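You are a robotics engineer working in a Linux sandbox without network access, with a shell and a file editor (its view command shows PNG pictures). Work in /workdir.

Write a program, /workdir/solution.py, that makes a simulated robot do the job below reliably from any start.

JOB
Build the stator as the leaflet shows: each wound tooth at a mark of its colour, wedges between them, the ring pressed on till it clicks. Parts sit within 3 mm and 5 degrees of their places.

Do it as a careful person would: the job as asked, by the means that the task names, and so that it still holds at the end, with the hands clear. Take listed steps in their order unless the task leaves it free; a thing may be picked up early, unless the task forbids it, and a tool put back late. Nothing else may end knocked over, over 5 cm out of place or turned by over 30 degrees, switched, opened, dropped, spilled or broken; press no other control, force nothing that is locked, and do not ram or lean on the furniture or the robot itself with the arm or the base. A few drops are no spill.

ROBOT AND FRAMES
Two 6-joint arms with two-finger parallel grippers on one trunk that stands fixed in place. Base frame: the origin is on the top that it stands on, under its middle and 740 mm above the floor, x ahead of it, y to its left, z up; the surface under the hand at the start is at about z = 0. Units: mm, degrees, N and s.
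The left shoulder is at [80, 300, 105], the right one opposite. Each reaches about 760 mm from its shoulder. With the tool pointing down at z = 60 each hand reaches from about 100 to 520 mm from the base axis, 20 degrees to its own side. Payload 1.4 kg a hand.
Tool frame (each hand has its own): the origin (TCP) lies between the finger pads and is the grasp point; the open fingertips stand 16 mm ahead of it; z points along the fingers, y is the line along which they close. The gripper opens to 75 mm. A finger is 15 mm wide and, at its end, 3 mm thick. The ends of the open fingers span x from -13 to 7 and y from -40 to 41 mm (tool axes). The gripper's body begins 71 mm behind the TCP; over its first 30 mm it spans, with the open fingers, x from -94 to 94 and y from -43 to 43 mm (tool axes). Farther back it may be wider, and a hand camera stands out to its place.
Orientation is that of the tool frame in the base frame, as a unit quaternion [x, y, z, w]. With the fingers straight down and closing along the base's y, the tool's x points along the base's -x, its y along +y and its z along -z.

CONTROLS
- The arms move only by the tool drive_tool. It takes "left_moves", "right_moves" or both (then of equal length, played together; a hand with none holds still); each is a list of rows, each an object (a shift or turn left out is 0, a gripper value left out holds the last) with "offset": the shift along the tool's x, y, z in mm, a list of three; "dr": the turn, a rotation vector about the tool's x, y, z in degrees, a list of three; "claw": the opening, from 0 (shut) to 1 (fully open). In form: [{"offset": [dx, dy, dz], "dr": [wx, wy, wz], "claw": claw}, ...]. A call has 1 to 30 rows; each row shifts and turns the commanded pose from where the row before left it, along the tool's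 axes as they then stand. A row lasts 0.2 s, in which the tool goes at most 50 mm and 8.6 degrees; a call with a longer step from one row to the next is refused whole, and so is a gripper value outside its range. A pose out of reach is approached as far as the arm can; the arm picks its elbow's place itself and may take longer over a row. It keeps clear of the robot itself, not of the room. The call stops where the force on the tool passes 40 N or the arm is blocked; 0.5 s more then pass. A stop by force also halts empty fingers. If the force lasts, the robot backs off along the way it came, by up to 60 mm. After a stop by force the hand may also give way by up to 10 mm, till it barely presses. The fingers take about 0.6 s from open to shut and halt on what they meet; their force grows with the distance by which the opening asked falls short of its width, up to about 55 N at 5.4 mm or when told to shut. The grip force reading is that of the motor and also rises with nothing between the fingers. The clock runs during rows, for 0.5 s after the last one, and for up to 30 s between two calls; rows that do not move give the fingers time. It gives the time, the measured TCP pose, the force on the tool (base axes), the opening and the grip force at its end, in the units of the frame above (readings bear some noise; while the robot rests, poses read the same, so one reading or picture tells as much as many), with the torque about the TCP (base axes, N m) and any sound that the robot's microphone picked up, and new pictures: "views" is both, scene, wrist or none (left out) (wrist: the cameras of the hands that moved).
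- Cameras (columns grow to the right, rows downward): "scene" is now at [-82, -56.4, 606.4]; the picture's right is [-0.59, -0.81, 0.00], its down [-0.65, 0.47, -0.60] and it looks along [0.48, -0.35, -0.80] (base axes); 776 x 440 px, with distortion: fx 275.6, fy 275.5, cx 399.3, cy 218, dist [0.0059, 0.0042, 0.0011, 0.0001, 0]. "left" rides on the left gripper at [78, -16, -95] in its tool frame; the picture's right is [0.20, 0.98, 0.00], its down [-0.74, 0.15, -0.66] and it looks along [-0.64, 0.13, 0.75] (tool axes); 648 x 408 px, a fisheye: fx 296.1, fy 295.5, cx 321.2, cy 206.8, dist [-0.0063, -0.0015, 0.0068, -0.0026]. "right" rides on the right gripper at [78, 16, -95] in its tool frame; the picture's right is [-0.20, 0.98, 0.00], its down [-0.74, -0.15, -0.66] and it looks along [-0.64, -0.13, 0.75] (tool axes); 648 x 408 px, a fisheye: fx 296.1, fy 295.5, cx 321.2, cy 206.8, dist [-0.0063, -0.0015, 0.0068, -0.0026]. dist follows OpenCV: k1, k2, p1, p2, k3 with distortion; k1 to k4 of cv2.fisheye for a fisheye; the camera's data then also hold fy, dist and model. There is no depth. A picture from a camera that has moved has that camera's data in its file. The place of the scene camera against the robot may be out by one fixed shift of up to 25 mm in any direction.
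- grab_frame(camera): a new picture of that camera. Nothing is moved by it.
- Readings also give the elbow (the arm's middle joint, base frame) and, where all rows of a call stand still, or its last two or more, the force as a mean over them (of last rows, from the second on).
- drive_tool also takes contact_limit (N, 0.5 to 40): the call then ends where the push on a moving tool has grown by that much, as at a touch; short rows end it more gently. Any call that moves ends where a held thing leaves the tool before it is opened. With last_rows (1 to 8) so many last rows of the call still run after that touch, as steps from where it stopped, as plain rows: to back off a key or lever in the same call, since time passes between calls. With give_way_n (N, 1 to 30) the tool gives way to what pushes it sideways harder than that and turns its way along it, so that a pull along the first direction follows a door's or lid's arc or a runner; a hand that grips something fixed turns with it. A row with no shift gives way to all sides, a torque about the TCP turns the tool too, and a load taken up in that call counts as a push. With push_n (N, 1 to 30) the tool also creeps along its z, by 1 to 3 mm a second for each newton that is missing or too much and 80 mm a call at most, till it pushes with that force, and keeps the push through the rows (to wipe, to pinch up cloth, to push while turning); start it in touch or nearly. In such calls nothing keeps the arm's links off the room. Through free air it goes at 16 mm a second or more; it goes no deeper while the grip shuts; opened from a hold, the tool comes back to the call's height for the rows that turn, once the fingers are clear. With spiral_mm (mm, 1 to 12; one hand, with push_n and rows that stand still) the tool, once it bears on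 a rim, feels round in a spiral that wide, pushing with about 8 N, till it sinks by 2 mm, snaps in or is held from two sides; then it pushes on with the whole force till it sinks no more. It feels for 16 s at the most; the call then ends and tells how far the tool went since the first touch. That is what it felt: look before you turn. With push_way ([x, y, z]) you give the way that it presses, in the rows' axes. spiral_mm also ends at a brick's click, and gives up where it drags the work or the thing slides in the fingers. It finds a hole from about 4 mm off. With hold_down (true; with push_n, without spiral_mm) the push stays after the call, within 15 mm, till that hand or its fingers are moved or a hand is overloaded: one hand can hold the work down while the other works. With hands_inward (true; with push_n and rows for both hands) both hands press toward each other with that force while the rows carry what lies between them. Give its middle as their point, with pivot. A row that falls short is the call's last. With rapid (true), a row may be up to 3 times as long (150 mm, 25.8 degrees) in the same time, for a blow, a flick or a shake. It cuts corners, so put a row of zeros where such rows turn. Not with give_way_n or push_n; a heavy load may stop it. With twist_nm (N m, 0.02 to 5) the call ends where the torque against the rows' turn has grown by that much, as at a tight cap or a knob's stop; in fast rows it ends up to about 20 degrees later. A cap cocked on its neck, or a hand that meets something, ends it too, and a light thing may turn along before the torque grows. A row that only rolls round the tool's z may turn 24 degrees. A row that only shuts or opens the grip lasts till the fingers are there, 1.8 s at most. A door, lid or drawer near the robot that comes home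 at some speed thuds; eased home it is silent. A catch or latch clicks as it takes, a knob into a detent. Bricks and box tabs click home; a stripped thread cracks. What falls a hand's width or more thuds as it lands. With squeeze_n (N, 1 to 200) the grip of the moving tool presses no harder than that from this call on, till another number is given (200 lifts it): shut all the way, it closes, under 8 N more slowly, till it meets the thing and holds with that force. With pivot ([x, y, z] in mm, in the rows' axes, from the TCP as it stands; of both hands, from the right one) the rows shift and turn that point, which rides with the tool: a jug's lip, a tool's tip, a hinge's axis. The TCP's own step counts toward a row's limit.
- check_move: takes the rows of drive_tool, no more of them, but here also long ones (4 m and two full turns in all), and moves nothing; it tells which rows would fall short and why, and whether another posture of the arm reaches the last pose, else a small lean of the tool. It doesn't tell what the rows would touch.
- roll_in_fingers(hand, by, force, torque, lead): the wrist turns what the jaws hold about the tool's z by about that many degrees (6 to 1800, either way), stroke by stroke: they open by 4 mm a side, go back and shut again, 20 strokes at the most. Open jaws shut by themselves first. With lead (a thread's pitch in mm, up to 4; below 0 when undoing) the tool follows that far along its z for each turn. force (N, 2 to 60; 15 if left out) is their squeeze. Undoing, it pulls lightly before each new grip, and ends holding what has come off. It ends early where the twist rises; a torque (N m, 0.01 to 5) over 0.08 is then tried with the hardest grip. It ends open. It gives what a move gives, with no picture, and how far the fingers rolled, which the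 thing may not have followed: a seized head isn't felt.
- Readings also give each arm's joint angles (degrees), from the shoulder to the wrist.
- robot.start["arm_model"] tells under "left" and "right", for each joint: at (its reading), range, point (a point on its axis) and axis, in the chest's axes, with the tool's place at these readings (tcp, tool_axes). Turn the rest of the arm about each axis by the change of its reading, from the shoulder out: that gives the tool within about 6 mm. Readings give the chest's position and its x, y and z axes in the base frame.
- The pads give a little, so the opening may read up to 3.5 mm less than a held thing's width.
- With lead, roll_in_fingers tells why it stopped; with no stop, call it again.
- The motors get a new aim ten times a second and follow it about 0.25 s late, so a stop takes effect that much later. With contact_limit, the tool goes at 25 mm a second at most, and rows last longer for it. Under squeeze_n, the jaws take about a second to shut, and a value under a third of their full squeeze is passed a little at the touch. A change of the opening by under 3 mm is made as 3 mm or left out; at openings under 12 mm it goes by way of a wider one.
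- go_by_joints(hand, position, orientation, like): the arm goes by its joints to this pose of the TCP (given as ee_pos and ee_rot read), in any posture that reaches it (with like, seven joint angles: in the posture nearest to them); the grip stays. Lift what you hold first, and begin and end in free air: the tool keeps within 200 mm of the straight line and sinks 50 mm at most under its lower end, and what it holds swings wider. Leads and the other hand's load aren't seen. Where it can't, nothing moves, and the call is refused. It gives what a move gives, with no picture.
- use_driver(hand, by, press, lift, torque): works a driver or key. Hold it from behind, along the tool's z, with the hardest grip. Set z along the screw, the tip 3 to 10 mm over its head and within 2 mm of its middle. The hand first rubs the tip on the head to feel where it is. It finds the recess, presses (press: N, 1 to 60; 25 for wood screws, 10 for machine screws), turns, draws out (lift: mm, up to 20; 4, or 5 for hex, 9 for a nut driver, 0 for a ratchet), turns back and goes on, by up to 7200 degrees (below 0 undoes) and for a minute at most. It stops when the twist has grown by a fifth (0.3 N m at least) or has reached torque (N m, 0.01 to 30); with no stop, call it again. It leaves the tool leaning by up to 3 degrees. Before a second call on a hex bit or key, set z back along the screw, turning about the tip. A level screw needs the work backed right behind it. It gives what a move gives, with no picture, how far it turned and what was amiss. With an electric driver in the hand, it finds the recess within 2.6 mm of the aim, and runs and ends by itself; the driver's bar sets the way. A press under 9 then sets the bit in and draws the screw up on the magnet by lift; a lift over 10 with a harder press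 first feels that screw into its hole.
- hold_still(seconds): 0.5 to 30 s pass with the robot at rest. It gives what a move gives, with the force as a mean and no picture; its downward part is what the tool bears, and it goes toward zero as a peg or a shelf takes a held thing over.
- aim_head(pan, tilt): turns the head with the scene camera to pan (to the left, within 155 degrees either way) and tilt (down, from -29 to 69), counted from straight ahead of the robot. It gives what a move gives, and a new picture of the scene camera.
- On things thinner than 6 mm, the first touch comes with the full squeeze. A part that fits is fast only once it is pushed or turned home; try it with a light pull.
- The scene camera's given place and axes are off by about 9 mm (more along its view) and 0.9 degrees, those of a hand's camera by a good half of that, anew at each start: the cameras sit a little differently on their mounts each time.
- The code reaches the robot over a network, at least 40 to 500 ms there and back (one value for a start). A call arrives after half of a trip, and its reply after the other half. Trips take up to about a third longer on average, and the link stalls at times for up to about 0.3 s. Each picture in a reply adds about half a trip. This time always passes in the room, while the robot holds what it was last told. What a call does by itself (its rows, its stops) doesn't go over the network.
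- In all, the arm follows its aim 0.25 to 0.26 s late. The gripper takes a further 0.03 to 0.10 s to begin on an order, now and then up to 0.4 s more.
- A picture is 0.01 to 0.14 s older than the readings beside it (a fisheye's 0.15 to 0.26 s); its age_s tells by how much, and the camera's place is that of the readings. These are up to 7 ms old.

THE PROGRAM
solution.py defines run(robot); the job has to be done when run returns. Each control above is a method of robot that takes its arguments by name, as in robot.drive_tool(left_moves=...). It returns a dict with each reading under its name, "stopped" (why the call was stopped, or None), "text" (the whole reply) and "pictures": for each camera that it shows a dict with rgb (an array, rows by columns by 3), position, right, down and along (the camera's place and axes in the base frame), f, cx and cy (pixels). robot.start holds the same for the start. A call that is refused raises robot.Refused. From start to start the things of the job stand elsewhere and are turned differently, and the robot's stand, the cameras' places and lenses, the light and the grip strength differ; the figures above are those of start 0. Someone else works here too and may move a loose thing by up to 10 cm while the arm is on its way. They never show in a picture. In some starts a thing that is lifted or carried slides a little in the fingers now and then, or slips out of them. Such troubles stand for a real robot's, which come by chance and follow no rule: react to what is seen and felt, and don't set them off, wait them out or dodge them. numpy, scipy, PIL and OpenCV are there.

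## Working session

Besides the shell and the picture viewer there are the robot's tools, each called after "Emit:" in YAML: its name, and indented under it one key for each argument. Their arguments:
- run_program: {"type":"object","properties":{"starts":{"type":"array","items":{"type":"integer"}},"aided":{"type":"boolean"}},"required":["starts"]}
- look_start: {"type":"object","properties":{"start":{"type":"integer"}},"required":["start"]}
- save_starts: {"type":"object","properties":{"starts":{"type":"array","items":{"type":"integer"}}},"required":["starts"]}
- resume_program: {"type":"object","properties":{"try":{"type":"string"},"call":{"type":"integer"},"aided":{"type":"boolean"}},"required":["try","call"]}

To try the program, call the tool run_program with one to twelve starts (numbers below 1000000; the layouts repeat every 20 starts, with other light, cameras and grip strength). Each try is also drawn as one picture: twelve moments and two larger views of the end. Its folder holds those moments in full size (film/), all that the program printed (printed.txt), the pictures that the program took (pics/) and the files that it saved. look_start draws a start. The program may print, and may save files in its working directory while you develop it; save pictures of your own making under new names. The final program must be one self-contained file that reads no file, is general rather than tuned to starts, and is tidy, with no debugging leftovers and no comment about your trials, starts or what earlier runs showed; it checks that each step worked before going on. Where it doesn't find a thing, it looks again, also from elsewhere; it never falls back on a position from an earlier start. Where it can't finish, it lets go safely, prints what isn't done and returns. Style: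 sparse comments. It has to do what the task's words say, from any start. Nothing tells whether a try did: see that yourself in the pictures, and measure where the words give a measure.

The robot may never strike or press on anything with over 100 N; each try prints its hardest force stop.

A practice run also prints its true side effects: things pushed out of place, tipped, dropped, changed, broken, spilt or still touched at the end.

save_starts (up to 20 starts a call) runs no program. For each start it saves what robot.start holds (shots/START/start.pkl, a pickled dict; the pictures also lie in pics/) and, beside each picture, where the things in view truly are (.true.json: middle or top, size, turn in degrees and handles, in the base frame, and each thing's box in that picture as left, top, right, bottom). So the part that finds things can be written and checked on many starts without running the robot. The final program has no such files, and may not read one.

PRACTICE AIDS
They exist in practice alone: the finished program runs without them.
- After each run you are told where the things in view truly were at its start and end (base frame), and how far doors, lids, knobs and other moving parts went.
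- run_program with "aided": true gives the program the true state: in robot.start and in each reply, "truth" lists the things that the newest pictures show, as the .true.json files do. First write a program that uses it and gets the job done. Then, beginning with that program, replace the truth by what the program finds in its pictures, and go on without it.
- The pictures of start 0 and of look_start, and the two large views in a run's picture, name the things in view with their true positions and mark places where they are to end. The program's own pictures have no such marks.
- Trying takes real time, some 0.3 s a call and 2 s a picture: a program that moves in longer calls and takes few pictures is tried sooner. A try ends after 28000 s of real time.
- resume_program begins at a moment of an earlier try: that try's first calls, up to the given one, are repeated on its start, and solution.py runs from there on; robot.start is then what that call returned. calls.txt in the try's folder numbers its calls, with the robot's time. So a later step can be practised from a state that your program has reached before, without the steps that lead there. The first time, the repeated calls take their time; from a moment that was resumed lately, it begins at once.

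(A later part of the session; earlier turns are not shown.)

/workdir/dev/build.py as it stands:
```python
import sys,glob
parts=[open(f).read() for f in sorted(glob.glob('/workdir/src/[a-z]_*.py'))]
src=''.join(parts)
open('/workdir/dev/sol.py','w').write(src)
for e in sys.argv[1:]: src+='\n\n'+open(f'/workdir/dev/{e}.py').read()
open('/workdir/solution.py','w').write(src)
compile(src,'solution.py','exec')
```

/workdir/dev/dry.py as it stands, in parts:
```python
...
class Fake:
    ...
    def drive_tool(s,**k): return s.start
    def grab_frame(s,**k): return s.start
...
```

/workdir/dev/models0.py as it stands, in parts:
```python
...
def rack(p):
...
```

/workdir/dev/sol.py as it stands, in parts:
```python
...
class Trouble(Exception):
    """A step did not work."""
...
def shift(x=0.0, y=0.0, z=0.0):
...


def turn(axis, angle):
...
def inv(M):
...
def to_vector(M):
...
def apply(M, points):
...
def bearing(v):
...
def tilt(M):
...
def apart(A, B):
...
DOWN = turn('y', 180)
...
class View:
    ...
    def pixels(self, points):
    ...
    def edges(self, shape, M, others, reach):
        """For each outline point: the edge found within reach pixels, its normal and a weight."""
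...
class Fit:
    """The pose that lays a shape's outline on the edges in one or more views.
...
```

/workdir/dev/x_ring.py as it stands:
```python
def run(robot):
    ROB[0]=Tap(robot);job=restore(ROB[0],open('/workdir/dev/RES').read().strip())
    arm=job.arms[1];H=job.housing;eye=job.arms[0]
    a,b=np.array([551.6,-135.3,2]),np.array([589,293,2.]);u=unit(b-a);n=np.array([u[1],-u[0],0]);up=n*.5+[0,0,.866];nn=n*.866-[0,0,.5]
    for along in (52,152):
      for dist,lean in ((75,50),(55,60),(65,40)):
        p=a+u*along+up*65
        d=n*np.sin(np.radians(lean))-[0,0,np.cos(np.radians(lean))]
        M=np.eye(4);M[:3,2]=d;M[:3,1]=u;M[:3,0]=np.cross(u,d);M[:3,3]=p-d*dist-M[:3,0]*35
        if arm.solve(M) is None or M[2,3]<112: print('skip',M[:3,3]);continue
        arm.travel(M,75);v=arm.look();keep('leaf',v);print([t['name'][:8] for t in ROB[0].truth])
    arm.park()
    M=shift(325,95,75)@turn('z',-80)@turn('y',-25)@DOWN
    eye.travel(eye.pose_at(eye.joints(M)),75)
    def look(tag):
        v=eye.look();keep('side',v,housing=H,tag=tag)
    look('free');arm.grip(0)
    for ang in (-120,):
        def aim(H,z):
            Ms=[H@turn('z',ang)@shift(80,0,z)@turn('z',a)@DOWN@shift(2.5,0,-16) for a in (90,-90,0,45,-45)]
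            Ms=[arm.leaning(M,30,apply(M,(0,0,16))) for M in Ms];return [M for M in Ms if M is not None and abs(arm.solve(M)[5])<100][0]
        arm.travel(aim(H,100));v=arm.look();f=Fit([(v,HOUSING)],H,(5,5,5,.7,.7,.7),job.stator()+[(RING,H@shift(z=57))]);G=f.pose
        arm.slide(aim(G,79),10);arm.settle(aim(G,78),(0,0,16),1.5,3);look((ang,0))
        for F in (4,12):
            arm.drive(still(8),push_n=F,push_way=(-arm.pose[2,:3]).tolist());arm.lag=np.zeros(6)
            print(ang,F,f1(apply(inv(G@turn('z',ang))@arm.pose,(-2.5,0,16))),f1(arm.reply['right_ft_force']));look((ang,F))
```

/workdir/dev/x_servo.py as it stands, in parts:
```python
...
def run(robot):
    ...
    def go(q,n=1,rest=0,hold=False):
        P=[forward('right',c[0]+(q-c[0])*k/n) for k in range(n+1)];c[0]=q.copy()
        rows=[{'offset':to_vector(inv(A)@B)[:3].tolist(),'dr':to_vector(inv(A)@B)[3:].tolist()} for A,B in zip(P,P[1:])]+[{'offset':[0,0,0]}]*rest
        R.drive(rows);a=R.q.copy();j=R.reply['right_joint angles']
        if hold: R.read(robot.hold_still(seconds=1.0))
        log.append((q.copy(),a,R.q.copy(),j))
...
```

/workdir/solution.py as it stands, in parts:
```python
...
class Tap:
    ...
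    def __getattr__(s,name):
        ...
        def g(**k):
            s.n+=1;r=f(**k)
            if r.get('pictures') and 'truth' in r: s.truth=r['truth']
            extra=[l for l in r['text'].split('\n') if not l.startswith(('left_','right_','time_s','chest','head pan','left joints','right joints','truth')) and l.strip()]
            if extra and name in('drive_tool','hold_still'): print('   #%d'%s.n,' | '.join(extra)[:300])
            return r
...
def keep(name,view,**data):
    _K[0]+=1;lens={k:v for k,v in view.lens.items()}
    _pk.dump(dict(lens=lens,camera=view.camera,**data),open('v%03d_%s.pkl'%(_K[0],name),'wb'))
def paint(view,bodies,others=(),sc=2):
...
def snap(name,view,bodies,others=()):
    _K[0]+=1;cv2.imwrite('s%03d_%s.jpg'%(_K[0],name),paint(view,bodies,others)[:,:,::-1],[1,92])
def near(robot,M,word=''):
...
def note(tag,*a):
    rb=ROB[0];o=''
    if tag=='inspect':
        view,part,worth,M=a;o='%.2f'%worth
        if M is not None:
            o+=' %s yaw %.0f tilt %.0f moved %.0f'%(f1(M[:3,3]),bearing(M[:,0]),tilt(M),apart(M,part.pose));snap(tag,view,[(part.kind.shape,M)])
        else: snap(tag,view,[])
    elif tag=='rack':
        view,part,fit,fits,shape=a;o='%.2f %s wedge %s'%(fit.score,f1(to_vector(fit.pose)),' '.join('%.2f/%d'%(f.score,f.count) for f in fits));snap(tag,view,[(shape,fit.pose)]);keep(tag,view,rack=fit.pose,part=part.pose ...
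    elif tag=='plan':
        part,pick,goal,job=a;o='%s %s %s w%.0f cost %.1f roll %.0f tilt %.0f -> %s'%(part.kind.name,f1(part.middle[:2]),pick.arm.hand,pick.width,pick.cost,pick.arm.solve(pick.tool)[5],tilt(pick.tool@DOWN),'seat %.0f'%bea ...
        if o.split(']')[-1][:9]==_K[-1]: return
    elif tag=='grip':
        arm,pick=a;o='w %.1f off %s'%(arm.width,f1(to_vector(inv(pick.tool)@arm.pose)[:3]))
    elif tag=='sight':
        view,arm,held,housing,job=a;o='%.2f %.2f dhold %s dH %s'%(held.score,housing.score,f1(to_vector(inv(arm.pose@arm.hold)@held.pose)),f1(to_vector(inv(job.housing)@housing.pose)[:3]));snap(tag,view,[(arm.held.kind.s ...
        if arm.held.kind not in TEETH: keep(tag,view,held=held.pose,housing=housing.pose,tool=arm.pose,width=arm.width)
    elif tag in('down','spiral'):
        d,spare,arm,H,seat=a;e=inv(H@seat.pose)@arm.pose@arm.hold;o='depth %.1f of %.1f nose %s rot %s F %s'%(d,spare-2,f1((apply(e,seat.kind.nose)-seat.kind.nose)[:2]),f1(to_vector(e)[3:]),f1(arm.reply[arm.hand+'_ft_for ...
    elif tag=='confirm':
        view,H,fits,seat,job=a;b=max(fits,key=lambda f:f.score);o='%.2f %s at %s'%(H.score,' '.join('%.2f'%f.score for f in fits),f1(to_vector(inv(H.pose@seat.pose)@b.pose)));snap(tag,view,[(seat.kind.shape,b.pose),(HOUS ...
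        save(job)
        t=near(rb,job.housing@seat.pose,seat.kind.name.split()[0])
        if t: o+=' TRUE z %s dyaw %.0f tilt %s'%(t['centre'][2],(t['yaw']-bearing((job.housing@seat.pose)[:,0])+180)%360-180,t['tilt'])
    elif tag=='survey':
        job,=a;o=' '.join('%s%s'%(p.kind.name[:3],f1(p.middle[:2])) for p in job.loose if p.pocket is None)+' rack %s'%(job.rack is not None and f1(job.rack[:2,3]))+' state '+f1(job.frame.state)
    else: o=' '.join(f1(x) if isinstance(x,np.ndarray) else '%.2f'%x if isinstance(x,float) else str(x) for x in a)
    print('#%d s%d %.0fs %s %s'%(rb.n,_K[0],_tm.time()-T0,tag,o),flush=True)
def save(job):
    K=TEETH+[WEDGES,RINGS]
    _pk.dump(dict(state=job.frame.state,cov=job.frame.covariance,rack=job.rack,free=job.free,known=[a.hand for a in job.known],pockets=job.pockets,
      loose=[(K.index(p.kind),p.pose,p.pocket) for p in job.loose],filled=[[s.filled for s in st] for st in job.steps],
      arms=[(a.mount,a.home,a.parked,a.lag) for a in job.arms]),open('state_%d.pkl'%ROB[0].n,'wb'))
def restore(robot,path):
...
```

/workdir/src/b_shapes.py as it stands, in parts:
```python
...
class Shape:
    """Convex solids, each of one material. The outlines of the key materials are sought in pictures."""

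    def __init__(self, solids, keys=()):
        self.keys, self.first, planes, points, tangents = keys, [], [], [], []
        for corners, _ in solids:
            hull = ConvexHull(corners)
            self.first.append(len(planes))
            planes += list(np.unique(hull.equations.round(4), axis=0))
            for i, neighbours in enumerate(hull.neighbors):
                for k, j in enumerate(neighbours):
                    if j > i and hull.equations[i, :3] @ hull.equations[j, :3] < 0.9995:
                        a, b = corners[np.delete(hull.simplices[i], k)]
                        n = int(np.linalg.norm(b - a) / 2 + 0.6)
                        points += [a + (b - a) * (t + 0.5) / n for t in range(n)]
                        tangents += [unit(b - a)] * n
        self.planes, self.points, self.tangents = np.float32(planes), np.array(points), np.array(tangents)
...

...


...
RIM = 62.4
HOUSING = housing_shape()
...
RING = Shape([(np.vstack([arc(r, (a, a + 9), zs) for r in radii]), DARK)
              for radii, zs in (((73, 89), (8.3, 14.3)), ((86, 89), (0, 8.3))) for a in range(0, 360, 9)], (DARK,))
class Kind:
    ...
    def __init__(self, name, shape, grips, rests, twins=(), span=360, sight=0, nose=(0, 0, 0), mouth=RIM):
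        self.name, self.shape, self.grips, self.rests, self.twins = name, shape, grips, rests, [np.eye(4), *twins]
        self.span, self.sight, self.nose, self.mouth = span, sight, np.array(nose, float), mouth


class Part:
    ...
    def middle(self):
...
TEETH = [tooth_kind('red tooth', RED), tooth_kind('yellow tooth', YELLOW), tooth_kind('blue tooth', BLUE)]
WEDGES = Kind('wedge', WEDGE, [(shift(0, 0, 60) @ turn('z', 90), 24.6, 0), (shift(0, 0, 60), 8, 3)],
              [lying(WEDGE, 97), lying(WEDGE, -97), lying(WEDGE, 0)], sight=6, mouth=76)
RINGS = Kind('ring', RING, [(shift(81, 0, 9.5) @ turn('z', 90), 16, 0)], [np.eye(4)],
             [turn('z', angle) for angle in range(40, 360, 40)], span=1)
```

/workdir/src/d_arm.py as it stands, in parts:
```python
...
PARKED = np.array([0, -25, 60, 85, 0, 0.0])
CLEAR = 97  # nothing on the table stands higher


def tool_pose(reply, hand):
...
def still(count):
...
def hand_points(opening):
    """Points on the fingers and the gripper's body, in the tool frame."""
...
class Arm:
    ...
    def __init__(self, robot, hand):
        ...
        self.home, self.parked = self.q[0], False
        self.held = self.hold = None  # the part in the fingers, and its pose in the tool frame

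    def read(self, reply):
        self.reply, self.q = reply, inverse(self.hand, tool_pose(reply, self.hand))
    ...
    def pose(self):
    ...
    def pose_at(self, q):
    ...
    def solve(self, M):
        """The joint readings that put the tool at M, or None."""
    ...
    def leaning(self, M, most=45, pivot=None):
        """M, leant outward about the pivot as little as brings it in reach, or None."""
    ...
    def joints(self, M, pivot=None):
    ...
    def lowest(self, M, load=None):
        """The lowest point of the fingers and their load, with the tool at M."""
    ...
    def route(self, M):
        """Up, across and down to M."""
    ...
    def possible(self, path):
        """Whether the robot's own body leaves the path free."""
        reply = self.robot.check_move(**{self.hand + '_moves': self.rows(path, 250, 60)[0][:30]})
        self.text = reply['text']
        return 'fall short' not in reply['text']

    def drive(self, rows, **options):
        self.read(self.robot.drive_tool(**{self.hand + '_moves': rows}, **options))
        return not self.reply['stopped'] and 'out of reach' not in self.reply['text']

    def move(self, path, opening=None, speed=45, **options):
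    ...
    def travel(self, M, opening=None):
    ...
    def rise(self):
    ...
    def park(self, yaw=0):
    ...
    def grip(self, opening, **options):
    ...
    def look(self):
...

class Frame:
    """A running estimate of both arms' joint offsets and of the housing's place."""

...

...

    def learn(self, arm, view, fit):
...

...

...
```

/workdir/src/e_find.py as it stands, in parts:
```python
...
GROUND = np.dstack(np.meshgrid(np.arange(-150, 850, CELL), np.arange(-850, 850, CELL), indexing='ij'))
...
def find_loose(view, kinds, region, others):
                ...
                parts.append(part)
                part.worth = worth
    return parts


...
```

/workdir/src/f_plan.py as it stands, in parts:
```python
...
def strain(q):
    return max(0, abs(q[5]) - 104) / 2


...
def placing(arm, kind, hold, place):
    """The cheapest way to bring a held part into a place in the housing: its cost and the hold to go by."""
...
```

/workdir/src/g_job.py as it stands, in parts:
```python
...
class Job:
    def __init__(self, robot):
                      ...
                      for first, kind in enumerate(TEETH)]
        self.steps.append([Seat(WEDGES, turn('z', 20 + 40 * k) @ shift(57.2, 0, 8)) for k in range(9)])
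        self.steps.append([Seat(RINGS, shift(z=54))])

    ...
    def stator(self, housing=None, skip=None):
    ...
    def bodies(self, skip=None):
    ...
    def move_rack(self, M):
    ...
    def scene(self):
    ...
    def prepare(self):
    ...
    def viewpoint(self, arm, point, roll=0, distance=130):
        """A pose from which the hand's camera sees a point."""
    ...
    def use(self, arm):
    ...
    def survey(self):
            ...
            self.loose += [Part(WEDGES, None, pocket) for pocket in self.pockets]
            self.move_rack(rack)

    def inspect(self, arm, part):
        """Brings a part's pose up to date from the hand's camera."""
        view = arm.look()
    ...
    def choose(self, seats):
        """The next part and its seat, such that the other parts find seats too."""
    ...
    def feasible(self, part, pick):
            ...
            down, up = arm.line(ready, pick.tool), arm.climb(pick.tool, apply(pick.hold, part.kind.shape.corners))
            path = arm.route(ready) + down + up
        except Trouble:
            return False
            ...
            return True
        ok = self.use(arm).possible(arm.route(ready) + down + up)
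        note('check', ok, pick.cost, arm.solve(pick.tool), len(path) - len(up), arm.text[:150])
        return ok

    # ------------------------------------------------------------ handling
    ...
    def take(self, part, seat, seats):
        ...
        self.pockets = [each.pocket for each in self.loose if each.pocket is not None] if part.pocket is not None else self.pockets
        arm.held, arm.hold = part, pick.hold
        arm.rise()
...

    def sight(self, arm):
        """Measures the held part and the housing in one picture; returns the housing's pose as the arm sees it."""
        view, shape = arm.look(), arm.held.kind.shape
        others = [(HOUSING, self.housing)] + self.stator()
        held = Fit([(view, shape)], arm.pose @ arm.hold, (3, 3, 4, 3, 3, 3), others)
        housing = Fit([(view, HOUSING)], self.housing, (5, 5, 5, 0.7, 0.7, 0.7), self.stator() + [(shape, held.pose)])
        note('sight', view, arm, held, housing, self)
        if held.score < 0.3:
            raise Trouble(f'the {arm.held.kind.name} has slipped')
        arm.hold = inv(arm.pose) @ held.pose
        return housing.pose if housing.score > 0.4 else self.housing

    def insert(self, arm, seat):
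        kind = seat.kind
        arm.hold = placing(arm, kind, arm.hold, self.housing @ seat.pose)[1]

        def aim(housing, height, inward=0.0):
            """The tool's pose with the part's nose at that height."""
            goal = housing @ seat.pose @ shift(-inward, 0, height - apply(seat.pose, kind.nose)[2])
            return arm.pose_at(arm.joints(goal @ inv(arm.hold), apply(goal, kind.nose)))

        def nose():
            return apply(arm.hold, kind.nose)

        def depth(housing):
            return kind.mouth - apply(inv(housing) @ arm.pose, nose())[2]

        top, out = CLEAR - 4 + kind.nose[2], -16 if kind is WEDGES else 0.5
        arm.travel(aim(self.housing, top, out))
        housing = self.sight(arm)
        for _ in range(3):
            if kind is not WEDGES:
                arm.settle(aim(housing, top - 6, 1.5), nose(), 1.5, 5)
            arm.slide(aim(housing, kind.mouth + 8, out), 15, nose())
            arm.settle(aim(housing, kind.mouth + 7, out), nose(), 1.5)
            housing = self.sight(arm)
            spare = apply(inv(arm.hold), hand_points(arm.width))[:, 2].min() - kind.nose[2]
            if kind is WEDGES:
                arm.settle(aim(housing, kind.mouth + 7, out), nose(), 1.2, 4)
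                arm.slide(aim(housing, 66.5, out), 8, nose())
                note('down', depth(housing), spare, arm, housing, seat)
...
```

View /workdir/a.png

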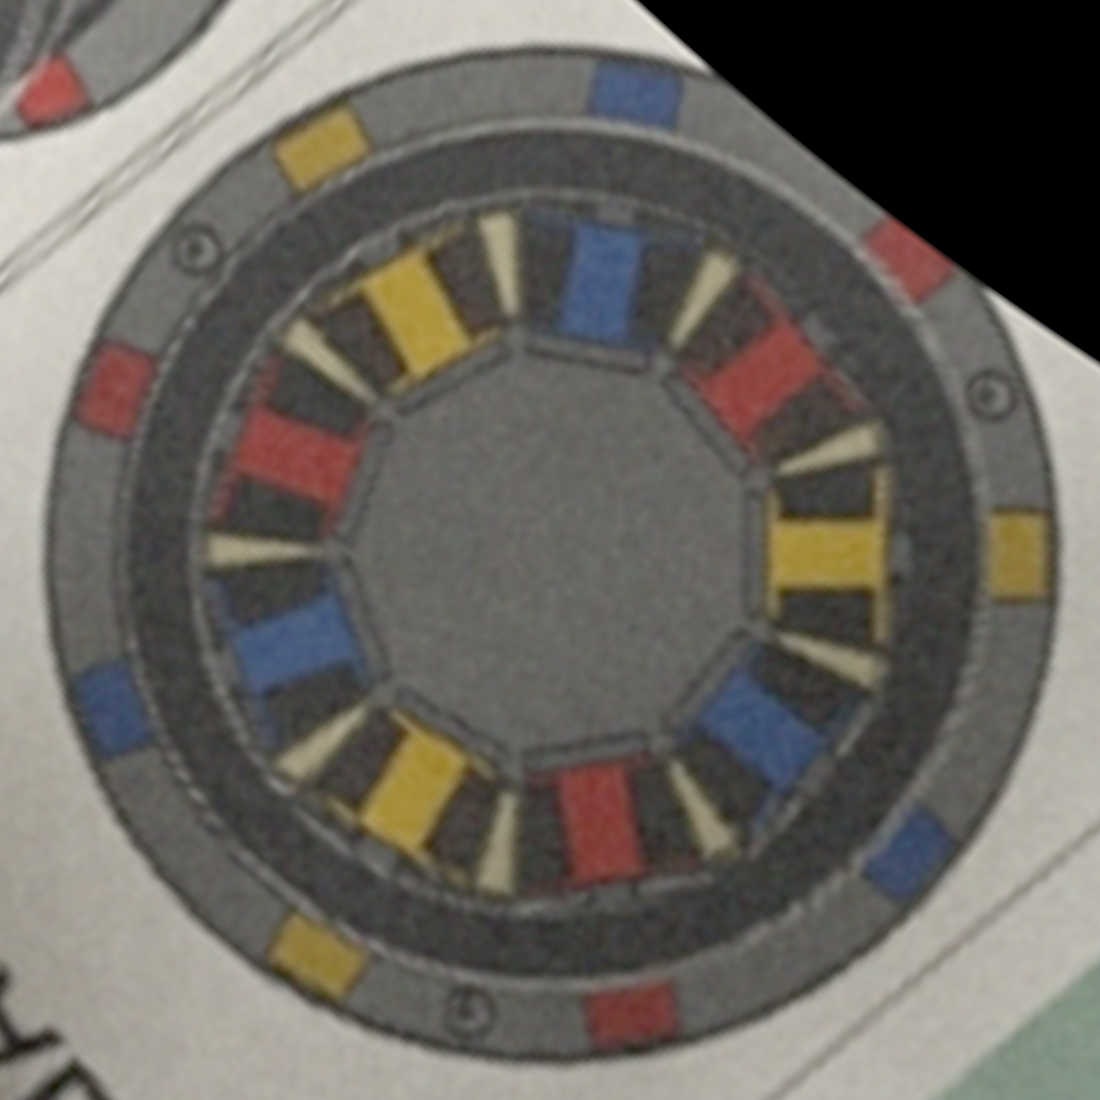

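```bash
cd /workdir
python - <<'E'
import re
p='/workdir/src/g_job.py';s=open(p).read()
a=s.index('    def sight(self, arm):');
new='''    def sight(self, arm):
        """Measures the held part and the housing in one picture; returns the housing's pose as the arm sees it."""
        view, shape = arm.look(), arm.held.kind.shape
        others = [(HOUSING, self.housing)] + self.stator()
        held = Fit([(view, shape)], arm.pose @ arm.hold, (3, 3, 4, 3, 3, 3), others)
        if held.score < 0.55:
            slides = [shift(x, 0, z + 10) @ turn('y', angle) @ shift(z=-10)
                      for x, z, angle in itertools.product((0, -6, 6), (0, 6, 12), (0, -12, 12))]
            held = max([held] + [Fit([(view, shape)], arm.pose @ slide @ arm.hold, (3, 3, 4, 6, 6, 6), others, (6, 3, 2))
                                 for slide in slides], key=lambda fit: fit.count)
        housing = Fit([(view, HOUSING)], self.housing, (5, 5, 5, 0.7, 0.7, 0.7), self.stator() + [(shape, held.pose)])
        note('sight', view, arm, held, housing, self)
        if held.score < 0.3:
            raise Trouble(f'the {arm.held.kind.name} cannot be made out in the fingers')
        arm.hold = inv(arm.pose) @ held.pose
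        return housing.pose if housing.score > 0.4 else self.housing

    def insert(self, arm, seat):
        arm.hold = placing(arm, seat.kind, arm.hold, self.housing @ seat.pose)[1]
        entry = Entry(self, arm, seat)
        arm.travel(entry.aim(entry.top))
        for _ in range(3):
            entry.sight()
            if {WEDGES: entry.wedge, RINGS: entry.ring}.get(seat.kind, entry.tooth)():
                break
            entry.slide(entry.top, 0, 15)
        else:
            raise Trouble(f'the {seat.kind.name} does not go in')
        self.release(arm, 6 if seat.kind is RINGS else 9)
        seat.filled = True
        if seat.kind is not RINGS:
            self.confirm(arm, seat)

    def release(self, arm, wider):
        arm.held = None
        arm.grip(arm.width + wider)
        arm.slide(arm.pose @ shift(z=-25), pivot=TIP)
        arm.rise()

    def examine(self, arm, seat):
        """The housing's pose as the arm sees it, and the pose of the seat's part against its place."""
        view = arm.look()
        housing = Fit([(view, HOUSING)], self.housing, (5, 5, 5, 0.7, 0.7, 0.7), self.stator())
        if housing.score > 0.5:
            self.frame.learn(arm, view, housing)
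        place = housing.pose if housing.score > 0.4 else self.housing
        others = [(HOUSING, place)] + self.stator(place, seat)
        fits = [Fit([(view, seat.kind.shape)], place @ shift(z=up) @ seat.pose, (1.5, 1.5, 5, 1.5, 1.5, 3), others, (5, 3, 2))
                for up in range(0, 57, 8)]
        fit = max(fits, key=lambda each: each.score)
        note('confirm', view, housing, fits, seat, self)
        return place, inv(place @ seat.pose) @ fit.pose if fit.score > 0.3 else None

    def confirm(self, arm, seat):
        """Sees that a part has gone home, and pushes it down if it has not."""
        for pushes in range(4):
            housing, error = self.examine(arm, seat)
            if error is None:
                arm.travel(self.viewpoint(arm, apply(self.housing @ seat.pose, seat.kind.crown), 0, 70))
                housing, error = self.examine(arm, seat)
            if error is None:
                seat.filled = False
                raise Trouble(f'the {seat.kind.name} is not in its place')
            height = apply(error, seat.kind.crown)[2] - seat.kind.crown[2]
            if height < 2.5:
                return
            self.push_down(arm, housing @ seat.pose @ error, seat.kind.crown, height)
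        raise Trouble(f'the {seat.kind.name} does not go home')

    def push_down(self, arm, M, crown, height):
        spot = apply(M, crown)
        yaw = min(bearing(M[:, 0]) + np.arange(0, 360, 90), key=lambda each: fingering(arm, spot + (0, 0, 20), each)[0])
        above, near = (fingering(arm, spot + (0, 0, z), yaw)[1] for z in (20, 5))
        arm.grip(0)
        arm.slide(shift(z=max(0, spot[2] + 12 - arm.lowest(arm.pose)[2])) @ arm.pose, pivot=TIP)
        arm.slide(above, pivot=TIP)
        arm.slide(near, 10, TIP)
        arm.settle(near, TIP, 1.5)
        sink([arm], [height + 25])
        note('pushed', height, spot[2] - height - apply(arm.pose, TIP)[2], arm.reply[arm.hand + '_ft_force'])
        sink([arm], [-height - 25])
        arm.rise()
        arm.grip(50)

    def find_ring(self, arm):
        """The housing's pose as the arm sees it, and the ring's pose on it."""
        view, seat = arm.look(), self.steps[-1][0]
        housing = Fit([(view, HOUSING)], self.housing, (5, 5, 5, 0.7, 0.7, 0.7), self.stator())
        place = housing.pose if housing.score > 0.4 else self.housing
        others = [(HOUSING, place)] + self.stator(place, seat)
        ring = Fit([(view, RING)], place @ seat.pose, (4, 4, 3, 2, 2, 0.1), others)
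        note('ring', view, housing, ring, seat, self)
        return place, ring.pose if ring.score > 0.3 else None

    def press_ring(self):
        """Presses with both hands at opposite points, since one alone only tips the ring."""
        def spot(ring, angle, z):
            return apply(ring @ turn('z', angle), (81, 0, 14.3 + z))

        def stance(arm, angle):
            return min(((fingering(arm, spot(ring, angle, 25), yaw)[0], yaw)
                        for yaw in bearing(ring[:, 0]) + angle + np.array([90, -90, 60, -60, 120, -120])), key=lambda each: each[0])

        ring = self.housing @ self.steps[-1][0].pose
        angles = np.arange(40, 141, 10) - bearing(ring[:, 0])
        angle = min(angles, key=lambda a: stance(self.arms[0], a)[0] + stance(self.arms[1], a + 180)[0])
        sides = [(arm, side, stance(arm, side)[1]) for arm, side in zip(self.arms, (angle, angle + 180))]
        for arm in self.arms:
            if arm not in self.known:
                self.use(arm)
        for arm in self.arms:
            arm.park()
        for arm, side, yaw in sides:
            arm.travel(fingering(arm, spot(ring, side, 25), yaw)[1], 40)
            place, seen = self.find_ring(arm)
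            seen = place @ self.steps[-1][0].pose if seen is None else seen
            arm.grip(0)
            arm.slide(fingering(arm, spot(seen, side, 6), yaw)[1], 10, TIP)
            arm.settle(fingering(arm, spot(seen, side, 5), yaw)[1], TIP, 1.5)
            note('stance', arm.hand, side, tilt(arm.pose @ DOWN), arm.q, apply(inv(seen @ turn('z', side)) @ arm.pose, TIP))
        steps = np.array([6 * (np.linalg.norm(arm.pose[:2, 3] - arm.base[:2]) / 330) ** 1.5 for arm in self.arms])
        for count in range(1, 10):
            reply = sink(self.arms, steps)
            note('press', steps * count, *[np.r_[apply(inv(ring) @ arm.pose, TIP), reply[arm.hand + '_ft_force']] for arm in self.arms], reply.get('heard'))
            self.clicked = 'snap' in str(reply.get('heard'))
            if self.clicked or reply['stopped'] or min(reply[arm.hand + '_ft_force'][2] for arm in self.arms) > 28:
                break
        if not reply['stopped']:
            sink(self.arms, -steps * count)
        for arm in self.arms:
            arm.rise()
        for arm in self.arms:
            arm.park()

    def put_down(self, arm, M):
        part = arm.held
        arm.hold = min((arm.hold @ twin for twin in part.kind.twins[:2]), key=lambda hold: (M @ inv(hold))[2, 2])
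        arm.travel(arm.pose_at(arm.joints(shift(z=40) @ M @ inv(arm.hold))))
        self.sight(arm)
        arm.slide(shift(z=6) @ M @ inv(arm.hold), 15)
        arm.slide(shift(z=-5) @ M @ inv(arm.hold), 5)
        part.pose = arm.pose @ arm.hold
        part.pose = shift(*part.pose[:2, 3]) @ turn('z', bearing(part.pose[:, 0]))
        self.loose.append(part)
        self.release(arm, 16)

    def fill(self, step):
        for _ in range(3 * len(step) + 4):
            seats = [seat for seat in step if not seat.filled]
            if not seats:
                return
            try:
                part, seat = self.choose(seats)
                arm, goal = self.take(part, seat, seats)
                if isinstance(goal, Seat):
                    self.insert(arm, goal)
                else:
                    self.put_down(arm, goal)
            except Trouble as trouble:
                note('trouble', trouble, self)
                if any(arm.held for arm in self.arms):
                    raise
                self.survey()
        raise Trouble(f'not every {step[0].kind.name} is in place')

    def build(self):
        self.prepare()
        self.survey()
        for step in self.steps:
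            self.fill(step)
        for _ in range(3):
            if not self.clicked:
                self.press_ring()
        if not self.clicked:
            raise Trouble('the ring has not clicked')


class Entry:
    """Brings a held part into its seat. Heights are those of the part's nose."""

    def __init__(self, job, arm, seat):
        self.job, self.arm, self.seat, self.kind, self.housing = job, arm, seat, seat.kind, job.housing
        self.top, self.bottom = CLEAR - 4 + self.kind.nose[2], apply(seat.pose, self.kind.nose)[2]

    def sight(self):
        self.housing = self.job.sight(self.arm)

    def aim(self, height, outward=0.0):
        goal = self.housing @ self.seat.pose @ shift(outward, 0, height - self.bottom)
        return self.arm.pose_at(self.arm.joints(goal @ inv(self.arm.hold), apply(goal, self.kind.nose)))

    def slide(self, height, outward, speed):
        self.arm.slide(self.aim(height, outward), speed, apply(self.arm.hold, self.kind.nose))

    def settle(self, height, outward, within, up=3.0):
        self.arm.settle(self.aim(height, outward), apply(self.arm.hold, self.kind.nose), within, up)

    def depth(self):
        note('down', self)
        return self.kind.mouth - apply(inv(self.housing) @ self.arm.pose @ self.arm.hold, self.kind.nose)[2]

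    def deepest(self):
        """How low the nose can go before the fingers meet the stator."""
        fingers = apply(inv(self.arm.hold), hand_points(self.arm.width)[:200])[:, 2].min()
        return max(self.kind.mouth + 2 + self.kind.nose[2] - fingers, self.bottom)

    def feel(self):
        self.arm.drive(still(3), push_n=8, spiral_mm=4, push_way=(-self.arm.pose[2, :3]).tolist())
        self.arm.lag = np.zeros(6)

    def tooth(self):
        self.settle(self.top - 6, -1.5, 1.5, 5)
        self.slide(RIM + 8, 0.5, 15)
        self.settle(RIM + 7, 0.5, 1.5)
        self.sight()
        self.settle(RIM + 7, 0, 0.8, 4)
        self.slide(self.deepest(), 0, 6)
        if self.depth() < 7:
            self.feel()
        return self.depth() > 7

    def wedge(self):
        """The thin edge is lowered outside the teeth and slid in between them, which parts them."""
        self.slide(84, 16, 15)
        self.settle(83, 16, 1.5)
        self.sight()
        self.settle(83, 16, 1.2, 4)
        self.slide(66.5, 16, 8)
        self.settle(66.5, 16, 3, 1.5)
        self.slide(66.5, -1, 6)
        self.slide(54, 0, 6)
        if self.depth() < 17:
            return False
        self.slide(self.deepest(), 0, 10)
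        return self.depth() > 17

    def ring(self):
        self.settle(self.top - 5, 0, 1.0)
        self.sight()
        self.slide(71, 0, 10)
        self.sight()
        self.settle(69, 0, 0.8)
        self.slide(56, 0, 6)
        if self.depth() < 2:
            self.feel()
        return self.depth() > 2


def run(robot):
    job = Job(robot)
    try:
        job.build()
    except Trouble as trouble:
        print('Not done:', trouble)
    note('end', job)
    for arm in job.arms:
        arm.park()
'''
s=s[:a]+new
s=s.replace("shift(57.2, 0, 8)","shift(57.4, 0, 8)").replace("shift(z=54))])","shift(z=57.2))])\n        self.clicked = False")
s=s.replace("""            self.move_rack(rack)

    def inspect""","""            self.move_rack(rack)
        note('survey', self, view)

    def inspect""")
open(p,'w').write(s)

p='/workdir/src/d_arm.py';s=open(p).read()
s=s.replace("""        return not self.reply['stopped'] and 'out of reach' not in self.reply['text']
""","""        if self.held and self.width < self.span - 6:
            name, self.held = self.held.kind.name, None
            raise Trouble(f'the {name} has slipped out')
        return not self.reply['stopped'] and 'out of reach' not in self.reply['text']
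""")
s=s.replace("""# the part in the fingers, and its pose in the tool frame
""","""# the part in the fingers, and its pose in the tool frame
        self.span = 0
""")
s=s.replace("""CLEAR = 97  # nothing on the table stands higher
""","""CLEAR = 97  # nothing on the table stands higher
TIP = np.array([-2.5, 0, 16])  # between the fingertips
""")
s=s.replace("""class Frame:""",'''def sink(arms, depths):
    """Lowers the arms' commands whatever they meet; the soft joints turn the depth into a force."""
    count = min(28, int(np.abs(depths).max() / 4) + 1)
    reply = arms[0].robot.drive_tool(**{arm.hand + '_moves': [{'offset': (-arm.pose[2, :3] * depth / count).tolist()}] * count + still(2)
                                        for arm, depth in zip(arms, depths)})
    for arm in arms:
        arm.read(reply)
        arm.lag = np.zeros(6)
    return reply


class Frame:''')
s=s.replace("        self.text = reply['text']\n","        note('check', reply['text'][:150])\n")
open(p,'w').write(s)

p='/workdir/src/g_job.py';s=open(p).read()
s=s.replace("arm.held, arm.hold = part, pick.hold","arm.held, arm.hold, arm.span = part, pick.hold, arm.width")
s=s.replace("""        ok = self.use(arm).possible(arm.route(ready) + down + up)
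        note('check', ok, pick.cost, arm.solve(pick.tool), len(path) - len(up), arm.text[:150])
        return ok
""","""        return self.use(arm).possible(arm.route(ready) + down + up)
""").replace("            path = arm.route(ready) + down + up\n","            arm.route(ready)\n")
open(p,'w').write(s)

p='/workdir/src/f_plan.py';s=open(p).read()
s=s.replace("return max(0, abs(q[5]) - 104) / 2","return max(0, abs(q[5]) - 104) / 2 + max(0, 50 - q[2]) / 5")
s+='''

def fingering(arm, point, yaw):
    """The cost and the pose of setting the shut fingertips on a point."""
    M = arm.leaning(shift(*point) @ turn('z', yaw) @ DOWN @ shift(*-TIP), 40, point)
    return (np.inf, None) if M is None else (tilt(M @ DOWN) ** 2 / 40 + strain(arm.solve(M)), M)
'''
open(p,'w').write(s)
p='/workdir/src/b_shapes.py';s=open(p).read()
s=s.replace("""self.span, self.sight, self.nose, self.mouth = span, sight, np.array(nose, float), mouth
""","""self.span, self.sight, self.nose, self.mouth = span, sight, np.array(nose, float), mouth
        self.crown = np.array([3, 0, shape.corners[:, 2].max()])
""")
open(p,'w').write(s)
p='/workdir/src/e_find.py';s=open(p).read()
s=s.replace("                part.worth = worth\n","")
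open(p,'w').write(s)
E
cat > dev/dbg.py <<'E'
import pickle as _pk, time as _tm, traceback as _tb
np.set_printoptions(precision=1,suppress=True,linewidth=200)
_LOG=[None]
def log(o):
    if _LOG[0] is None: _LOG[0]=open('log.txt','w')
    _LOG[0].write(o+'\n');_LOG[0].flush()
class Tap:
    def __init__(s,robot):
        s._r=robot;s.start=robot.start;s.n=0;s.truth=robot.start.get('truth');s.Refused=robot.Refused;s.t=0
    def __getattr__(s,name):
        f=getattr(s._r,name)
        def g(**k):
            s.n+=1;r=f(**k);s.t=r.get('time_s',s.t)
            if r.get('pictures') and 'truth' in r: s.truth=r['truth']
            extra=[l for l in r['text'].split('\n') if not l.startswith(('left_','right_','time_s','chest','head pan','left joints','right joints','truth')) and l.strip()]
            if extra and name in('drive_tool','hold_still'): log('   #%d %s'%(s.n,' | '.join(extra)[:300]))
            return r
        return g
_K=[0]
def keep(name,view,**data):
    lens={k:v for k,v in view.lens.items()};lens['rgb']=cv2.imencode('.png',lens['rgb'])[1]
    _pk.dump(dict(lens=lens,camera=view.camera,truth=ROB[0].truth,**data),open('v%03d_%s.pkl'%(_K[0],name),'wb'))
def paint(view,bodies,others=(),sc=2):
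    im=cv2.resize((255*(view.rgb/255.)**.75).astype(np.uint8),None,fx=sc,fy=sc,interpolation=cv2.INTER_CUBIC)
    for k,(sh,M) in enumerate(bodies):
        P,uv,n,w=view.edges(sh,M,list(others)+[b for j,b in enumerate(bodies) if j!=k],2)
        if not len(P): continue
        u=view.pixels(apply(M,P));e=((u-uv)*n).sum(1)
        for a,ww,ee in zip(u,w,e): cv2.circle(im,tuple(np.round((a+.5)*sc-.5).astype(int)),1,(0,255,255) if ww>.3 and abs(ee)<1 else (255,0,255),-1)
    return im
def snap(name,view,bodies,others=()):
    _K[0]+=1;cv2.imwrite('s%03d_%s.jpg'%(_K[0],name),paint(view,bodies,others)[:,:,::-1],[1,85])
def near(robot,M,word=''):
    L=[t for t in robot.truth or [] if word in t['name']]
    if not L: return None
    t=min(L,key=lambda t:np.linalg.norm(np.array(t['centre'][:2])-M[:2,3]));return t
ROB=[None];T0=_tm.time()
def f1(v): return '['+' '.join('%.1f'%x for x in np.ravel(v))+']'
def judge(job):
    T=ROB[0].truth or []
    te=[t for t in T if 'tooth' in t['name'] and np.linalg.norm(np.array(t['centre'][:2])-job.housing[:2,3])<80]
    if len(te)<9: return 'teeth in %d'%len(te)
    P=np.array([t['centre'] for t in te]);c=P[:,:2].mean(0);an=np.arctan2(*(P[:,:2]-c).T[::-1]);y0=np.degrees(np.angle(np.exp(9j*an).mean()))/9
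    o=''
    for word,off,r0,z0 in(('tooth',0,58.8,42),('wedge',20,57.4,47)):
        E=[]
        for t in T:
            if word not in t['name']: continue
            d=np.array(t['centre'][:2])-c;a=bearing(d);n=round((a-y0-off)/40)*40+y0+off
            e=apply(turn('z',-n),[*d,t['centre'][2]])-[r0,0,z0];E.append([*e,(t['yaw']-n+180)%360-180,t['tilt'] if np.isscalar(t['tilt']) else 0])
        E=np.array(E);o+=' %s min %s max %s'%(word,f1(E.min(0)),f1(E.max(0)))
    return o
def note(tag,*a):
    rb=ROB[0];o=''
    if rb is None: return
    if tag=='inspect':
        view,part,worth,M=a;o='%.2f'%worth
        if M is not None:
            o+=' %s yaw %.0f tilt %.0f moved %.0f'%(f1(M[:3,3]),bearing(M[:,0]),tilt(M),apart(M,part.pose));snap(tag,view,[(part.kind.shape,M)])
        else: snap(tag,view,[])
    elif tag=='rack':
        view,part,fit,fits,shape=a;o='%.2f %s wedge %s'%(fit.score,f1(to_vector(fit.pose)),' '.join('%.2f/%d'%(f.score,f.count) for f in fits));snap(tag,view,[(shape,fit.pose)])
    elif tag=='plan':
        part,pick,goal,job=a;o='%s %s %s w%.0f cost %.1f roll %.0f tilt %.0f -> %s'%(part.kind.name,f1(part.middle[:2]),pick.arm.hand,pick.width,pick.cost,pick.arm.solve(pick.tool)[5],tilt(pick.tool@DOWN),'seat %.0f'%bearing(goal.pose[:,0]) if isinstance(goal,Seat) else 'table '+f1(goal[:2,3]))
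    elif tag=='grip':
        arm,pick=a;o='w %.1f off %s'%(arm.width,f1(to_vector(inv(pick.tool)@arm.pose)[:3]))
    elif tag=='sight':
        view,arm,held,housing,job=a;d=to_vector(inv(arm.pose@arm.hold)@held.pose);o='%.2f %.2f dhold %s dH %s'%(held.score,housing.score,f1(d),f1(to_vector(inv(job.housing)@housing.pose)[:3]));snap(tag,view,[(arm.held.kind.shape,held.pose),(HOUSING,housing.pose)],job.stator(housing.pose))
        if held.score<.55 or housing.score<.5 or np.abs(d).max()>6: keep(tag,view,held=held.pose,housing=housing.pose,tool=arm.pose,hold=arm.hold,width=arm.width,kind=arm.held.kind.name,filled=[[s.filled for s in st] for st in job.steps])
    elif tag=='down':
        E,=a;arm,seat=E.arm,E.seat;e=inv(E.housing@seat.pose)@arm.pose@arm.hold;d=seat.kind.mouth-apply(seat.pose@e,seat.kind.nose)[2]
        o='depth %.1f of %.1f nose %s rot %s F %s'%(d,seat.kind.mouth-E.deepest(),f1((apply(e,seat.kind.nose)-seat.kind.nose)[:2]),f1(to_vector(e)[3:]),f1(arm.reply[arm.hand+'_ft_force']))
        if getattr(E,'_o',0)==o: return
        E._o=o
    elif tag=='confirm':
        view,H,fits,seat,job=a;b=max(fits,key=lambda f:f.score);o='%.2f %s at %s'%(H.score,' '.join('%.0f'%(100*f.score) for f in fits),f1(to_vector(inv(H.pose@seat.pose)@b.pose)));snap(tag,view,[(seat.kind.shape,b.pose),(HOUSING,H.pose)],job.stator(H.pose,seat));keep(tag,view,housing=H.pose,seat=seat.pose,filled=[[s.filled for s in st] for st in job.steps])
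        save(job)
        t=near(rb,job.housing@seat.pose,seat.kind.name.split()[0])
        if t and np.linalg.norm(np.array(t['centre'][:2])-(job.housing@seat.pose)[:2,3])<22: o+=' TRUE z %s dyaw %.0f tilt %s'%(t['centre'][2],(t['yaw']-bearing((job.housing@seat.pose)[:,0])+180)%360-180,t['tilt'])
    elif tag=='ring':
        view,H,ring,seat,job=a;o='%.2f %.2f at %s dH %s'%(H.score,ring.score,f1(to_vector(inv(H.pose@seat.pose)@ring.pose)),f1(to_vector(inv(job.housing)@H.pose)[:3]));snap(tag,view,[(RING,ring.pose),(HOUSING,H.pose)],job.stator(H.pose,seat));keep(tag,view,housing=H.pose,ring=ring.pose)
    elif tag=='survey':
        job,view=a;o=' '.join('%s%s%s'%(p.kind.name[:3],f1(p.middle[:2]),'' if tilt(p.pose)<30 else 'L') for p in job.loose if p.pocket is None)+' rack %s'%(job.rack is not None and f1(job.rack[:2,3]))+' state '+f1(job.frame.state)
        snap(tag,view,job.bodies());keep(tag,view,housing=job.housing,filled=[[s.filled for s in st] for st in job.steps],pockets=job.pockets);save(job)
    elif tag=='trouble':
        t,job=a;o=str(t)+' @'+' '.join(f1(x.pose[:3,3]) for x in job.arms if not x.parked)
        for x in job.arms:
            if not x.parked: v=x.look();snap(tag,v,[]);keep(tag,v,housing=job.housing,tool=x.pose,width=x.width,filled=[[s.filled for s in st] for st in job.steps])
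    elif tag=='end':
        job,=a
        if job.frame: rb.grab_frame(camera='scene');o='filled %s clicked %s t %.0f '%([sum(s.filled for s in st) for st in job.steps],job.clicked,rb.t)+judge(job)
    else: o=' '.join(f1(x) if isinstance(x,(np.ndarray,list)) and len(x) and not isinstance(x[0],str) else '%.2f'%x if isinstance(x,float) else str(x) for x in a)
    log('#%d s%d %.0fs %s %s'%(rb.n,_K[0],_tm.time()-T0,tag,o))
def save(job):
    K=TEETH+[WEDGES,RINGS]
    _pk.dump(dict(state=job.frame.state,cov=job.frame.covariance,rack=job.rack,free=np.packbits(job.free),known=[a.hand for a in job.known],pockets=job.pockets,
      loose=[(K.index(p.kind),p.pose,p.pocket) for p in job.loose],filled=[[s.filled for s in st] for st in job.steps],
      arms=[(a.mount,a.home,a.parked,a.lag) for a in job.arms]),open('state_%d.pkl'%ROB[0].n,'wb'))
def restore(robot,path):
    K=TEETH+[WEDGES,RINGS];d=_pk.load(open(path,'rb'))
    st=dict(robot.start);pics={}
    for h in('left','right'): pics[h]=robot.grab_frame(camera=h)['pictures'][h]
    st['pictures']=pics;robot.start=st
    job=Job(robot);job.frame=Frame(job.arms,np.eye(4));job.frame.state,job.frame.covariance=d['state'],d['cov']
    for k,(a,v) in enumerate(zip(job.arms,d['arms'])): a.mount,a.home,a.parked,a.lag=v;a.offsets=d['state'][6*k:6*k+6]
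    job.rack,job.pockets=d['rack'],d['pockets'];job.known=[a for a in job.arms if a.hand in d['known']]
    job.free=d['free'] if d['free'].ndim==2 else np.unpackbits(d['free'])[:GROUND[...,0].size].reshape(GROUND.shape[:2])>0
    job.loose=[Part(K[k],M,p) for k,M,p in d['loose']]
    for st,f in zip(job.steps,d['filled']):
        for s,x in zip(st,f): s.filled=x
    return job
_run=run
def run(robot):
    ROB[0]=Tap(robot)
    try: _run(ROB[0])
    except Exception: log(_tb.format_exc());print('crash')
E
python dev/build.py dbg; python - <<'E'
import json;print(json.load(open('/workdir/shots/3/pics/000_scene.true.json'))if 0 else '')
import glob;f=glob.glob('/workdir/shots/3/pics/*scene.true.json')[0];d=json.load(open(f));d=d if isinstance(d,list) else list(d.values())[0];print(d[0],d[-1])
E
df -h /workdir | tail -1
```

```text
/dev/vda        252G  2.1G   80G   3% /
Traceback (most recent call last):
  File "<stdin>", line 2, in <module>
TypeError: 'float' object is not subscriptable
```

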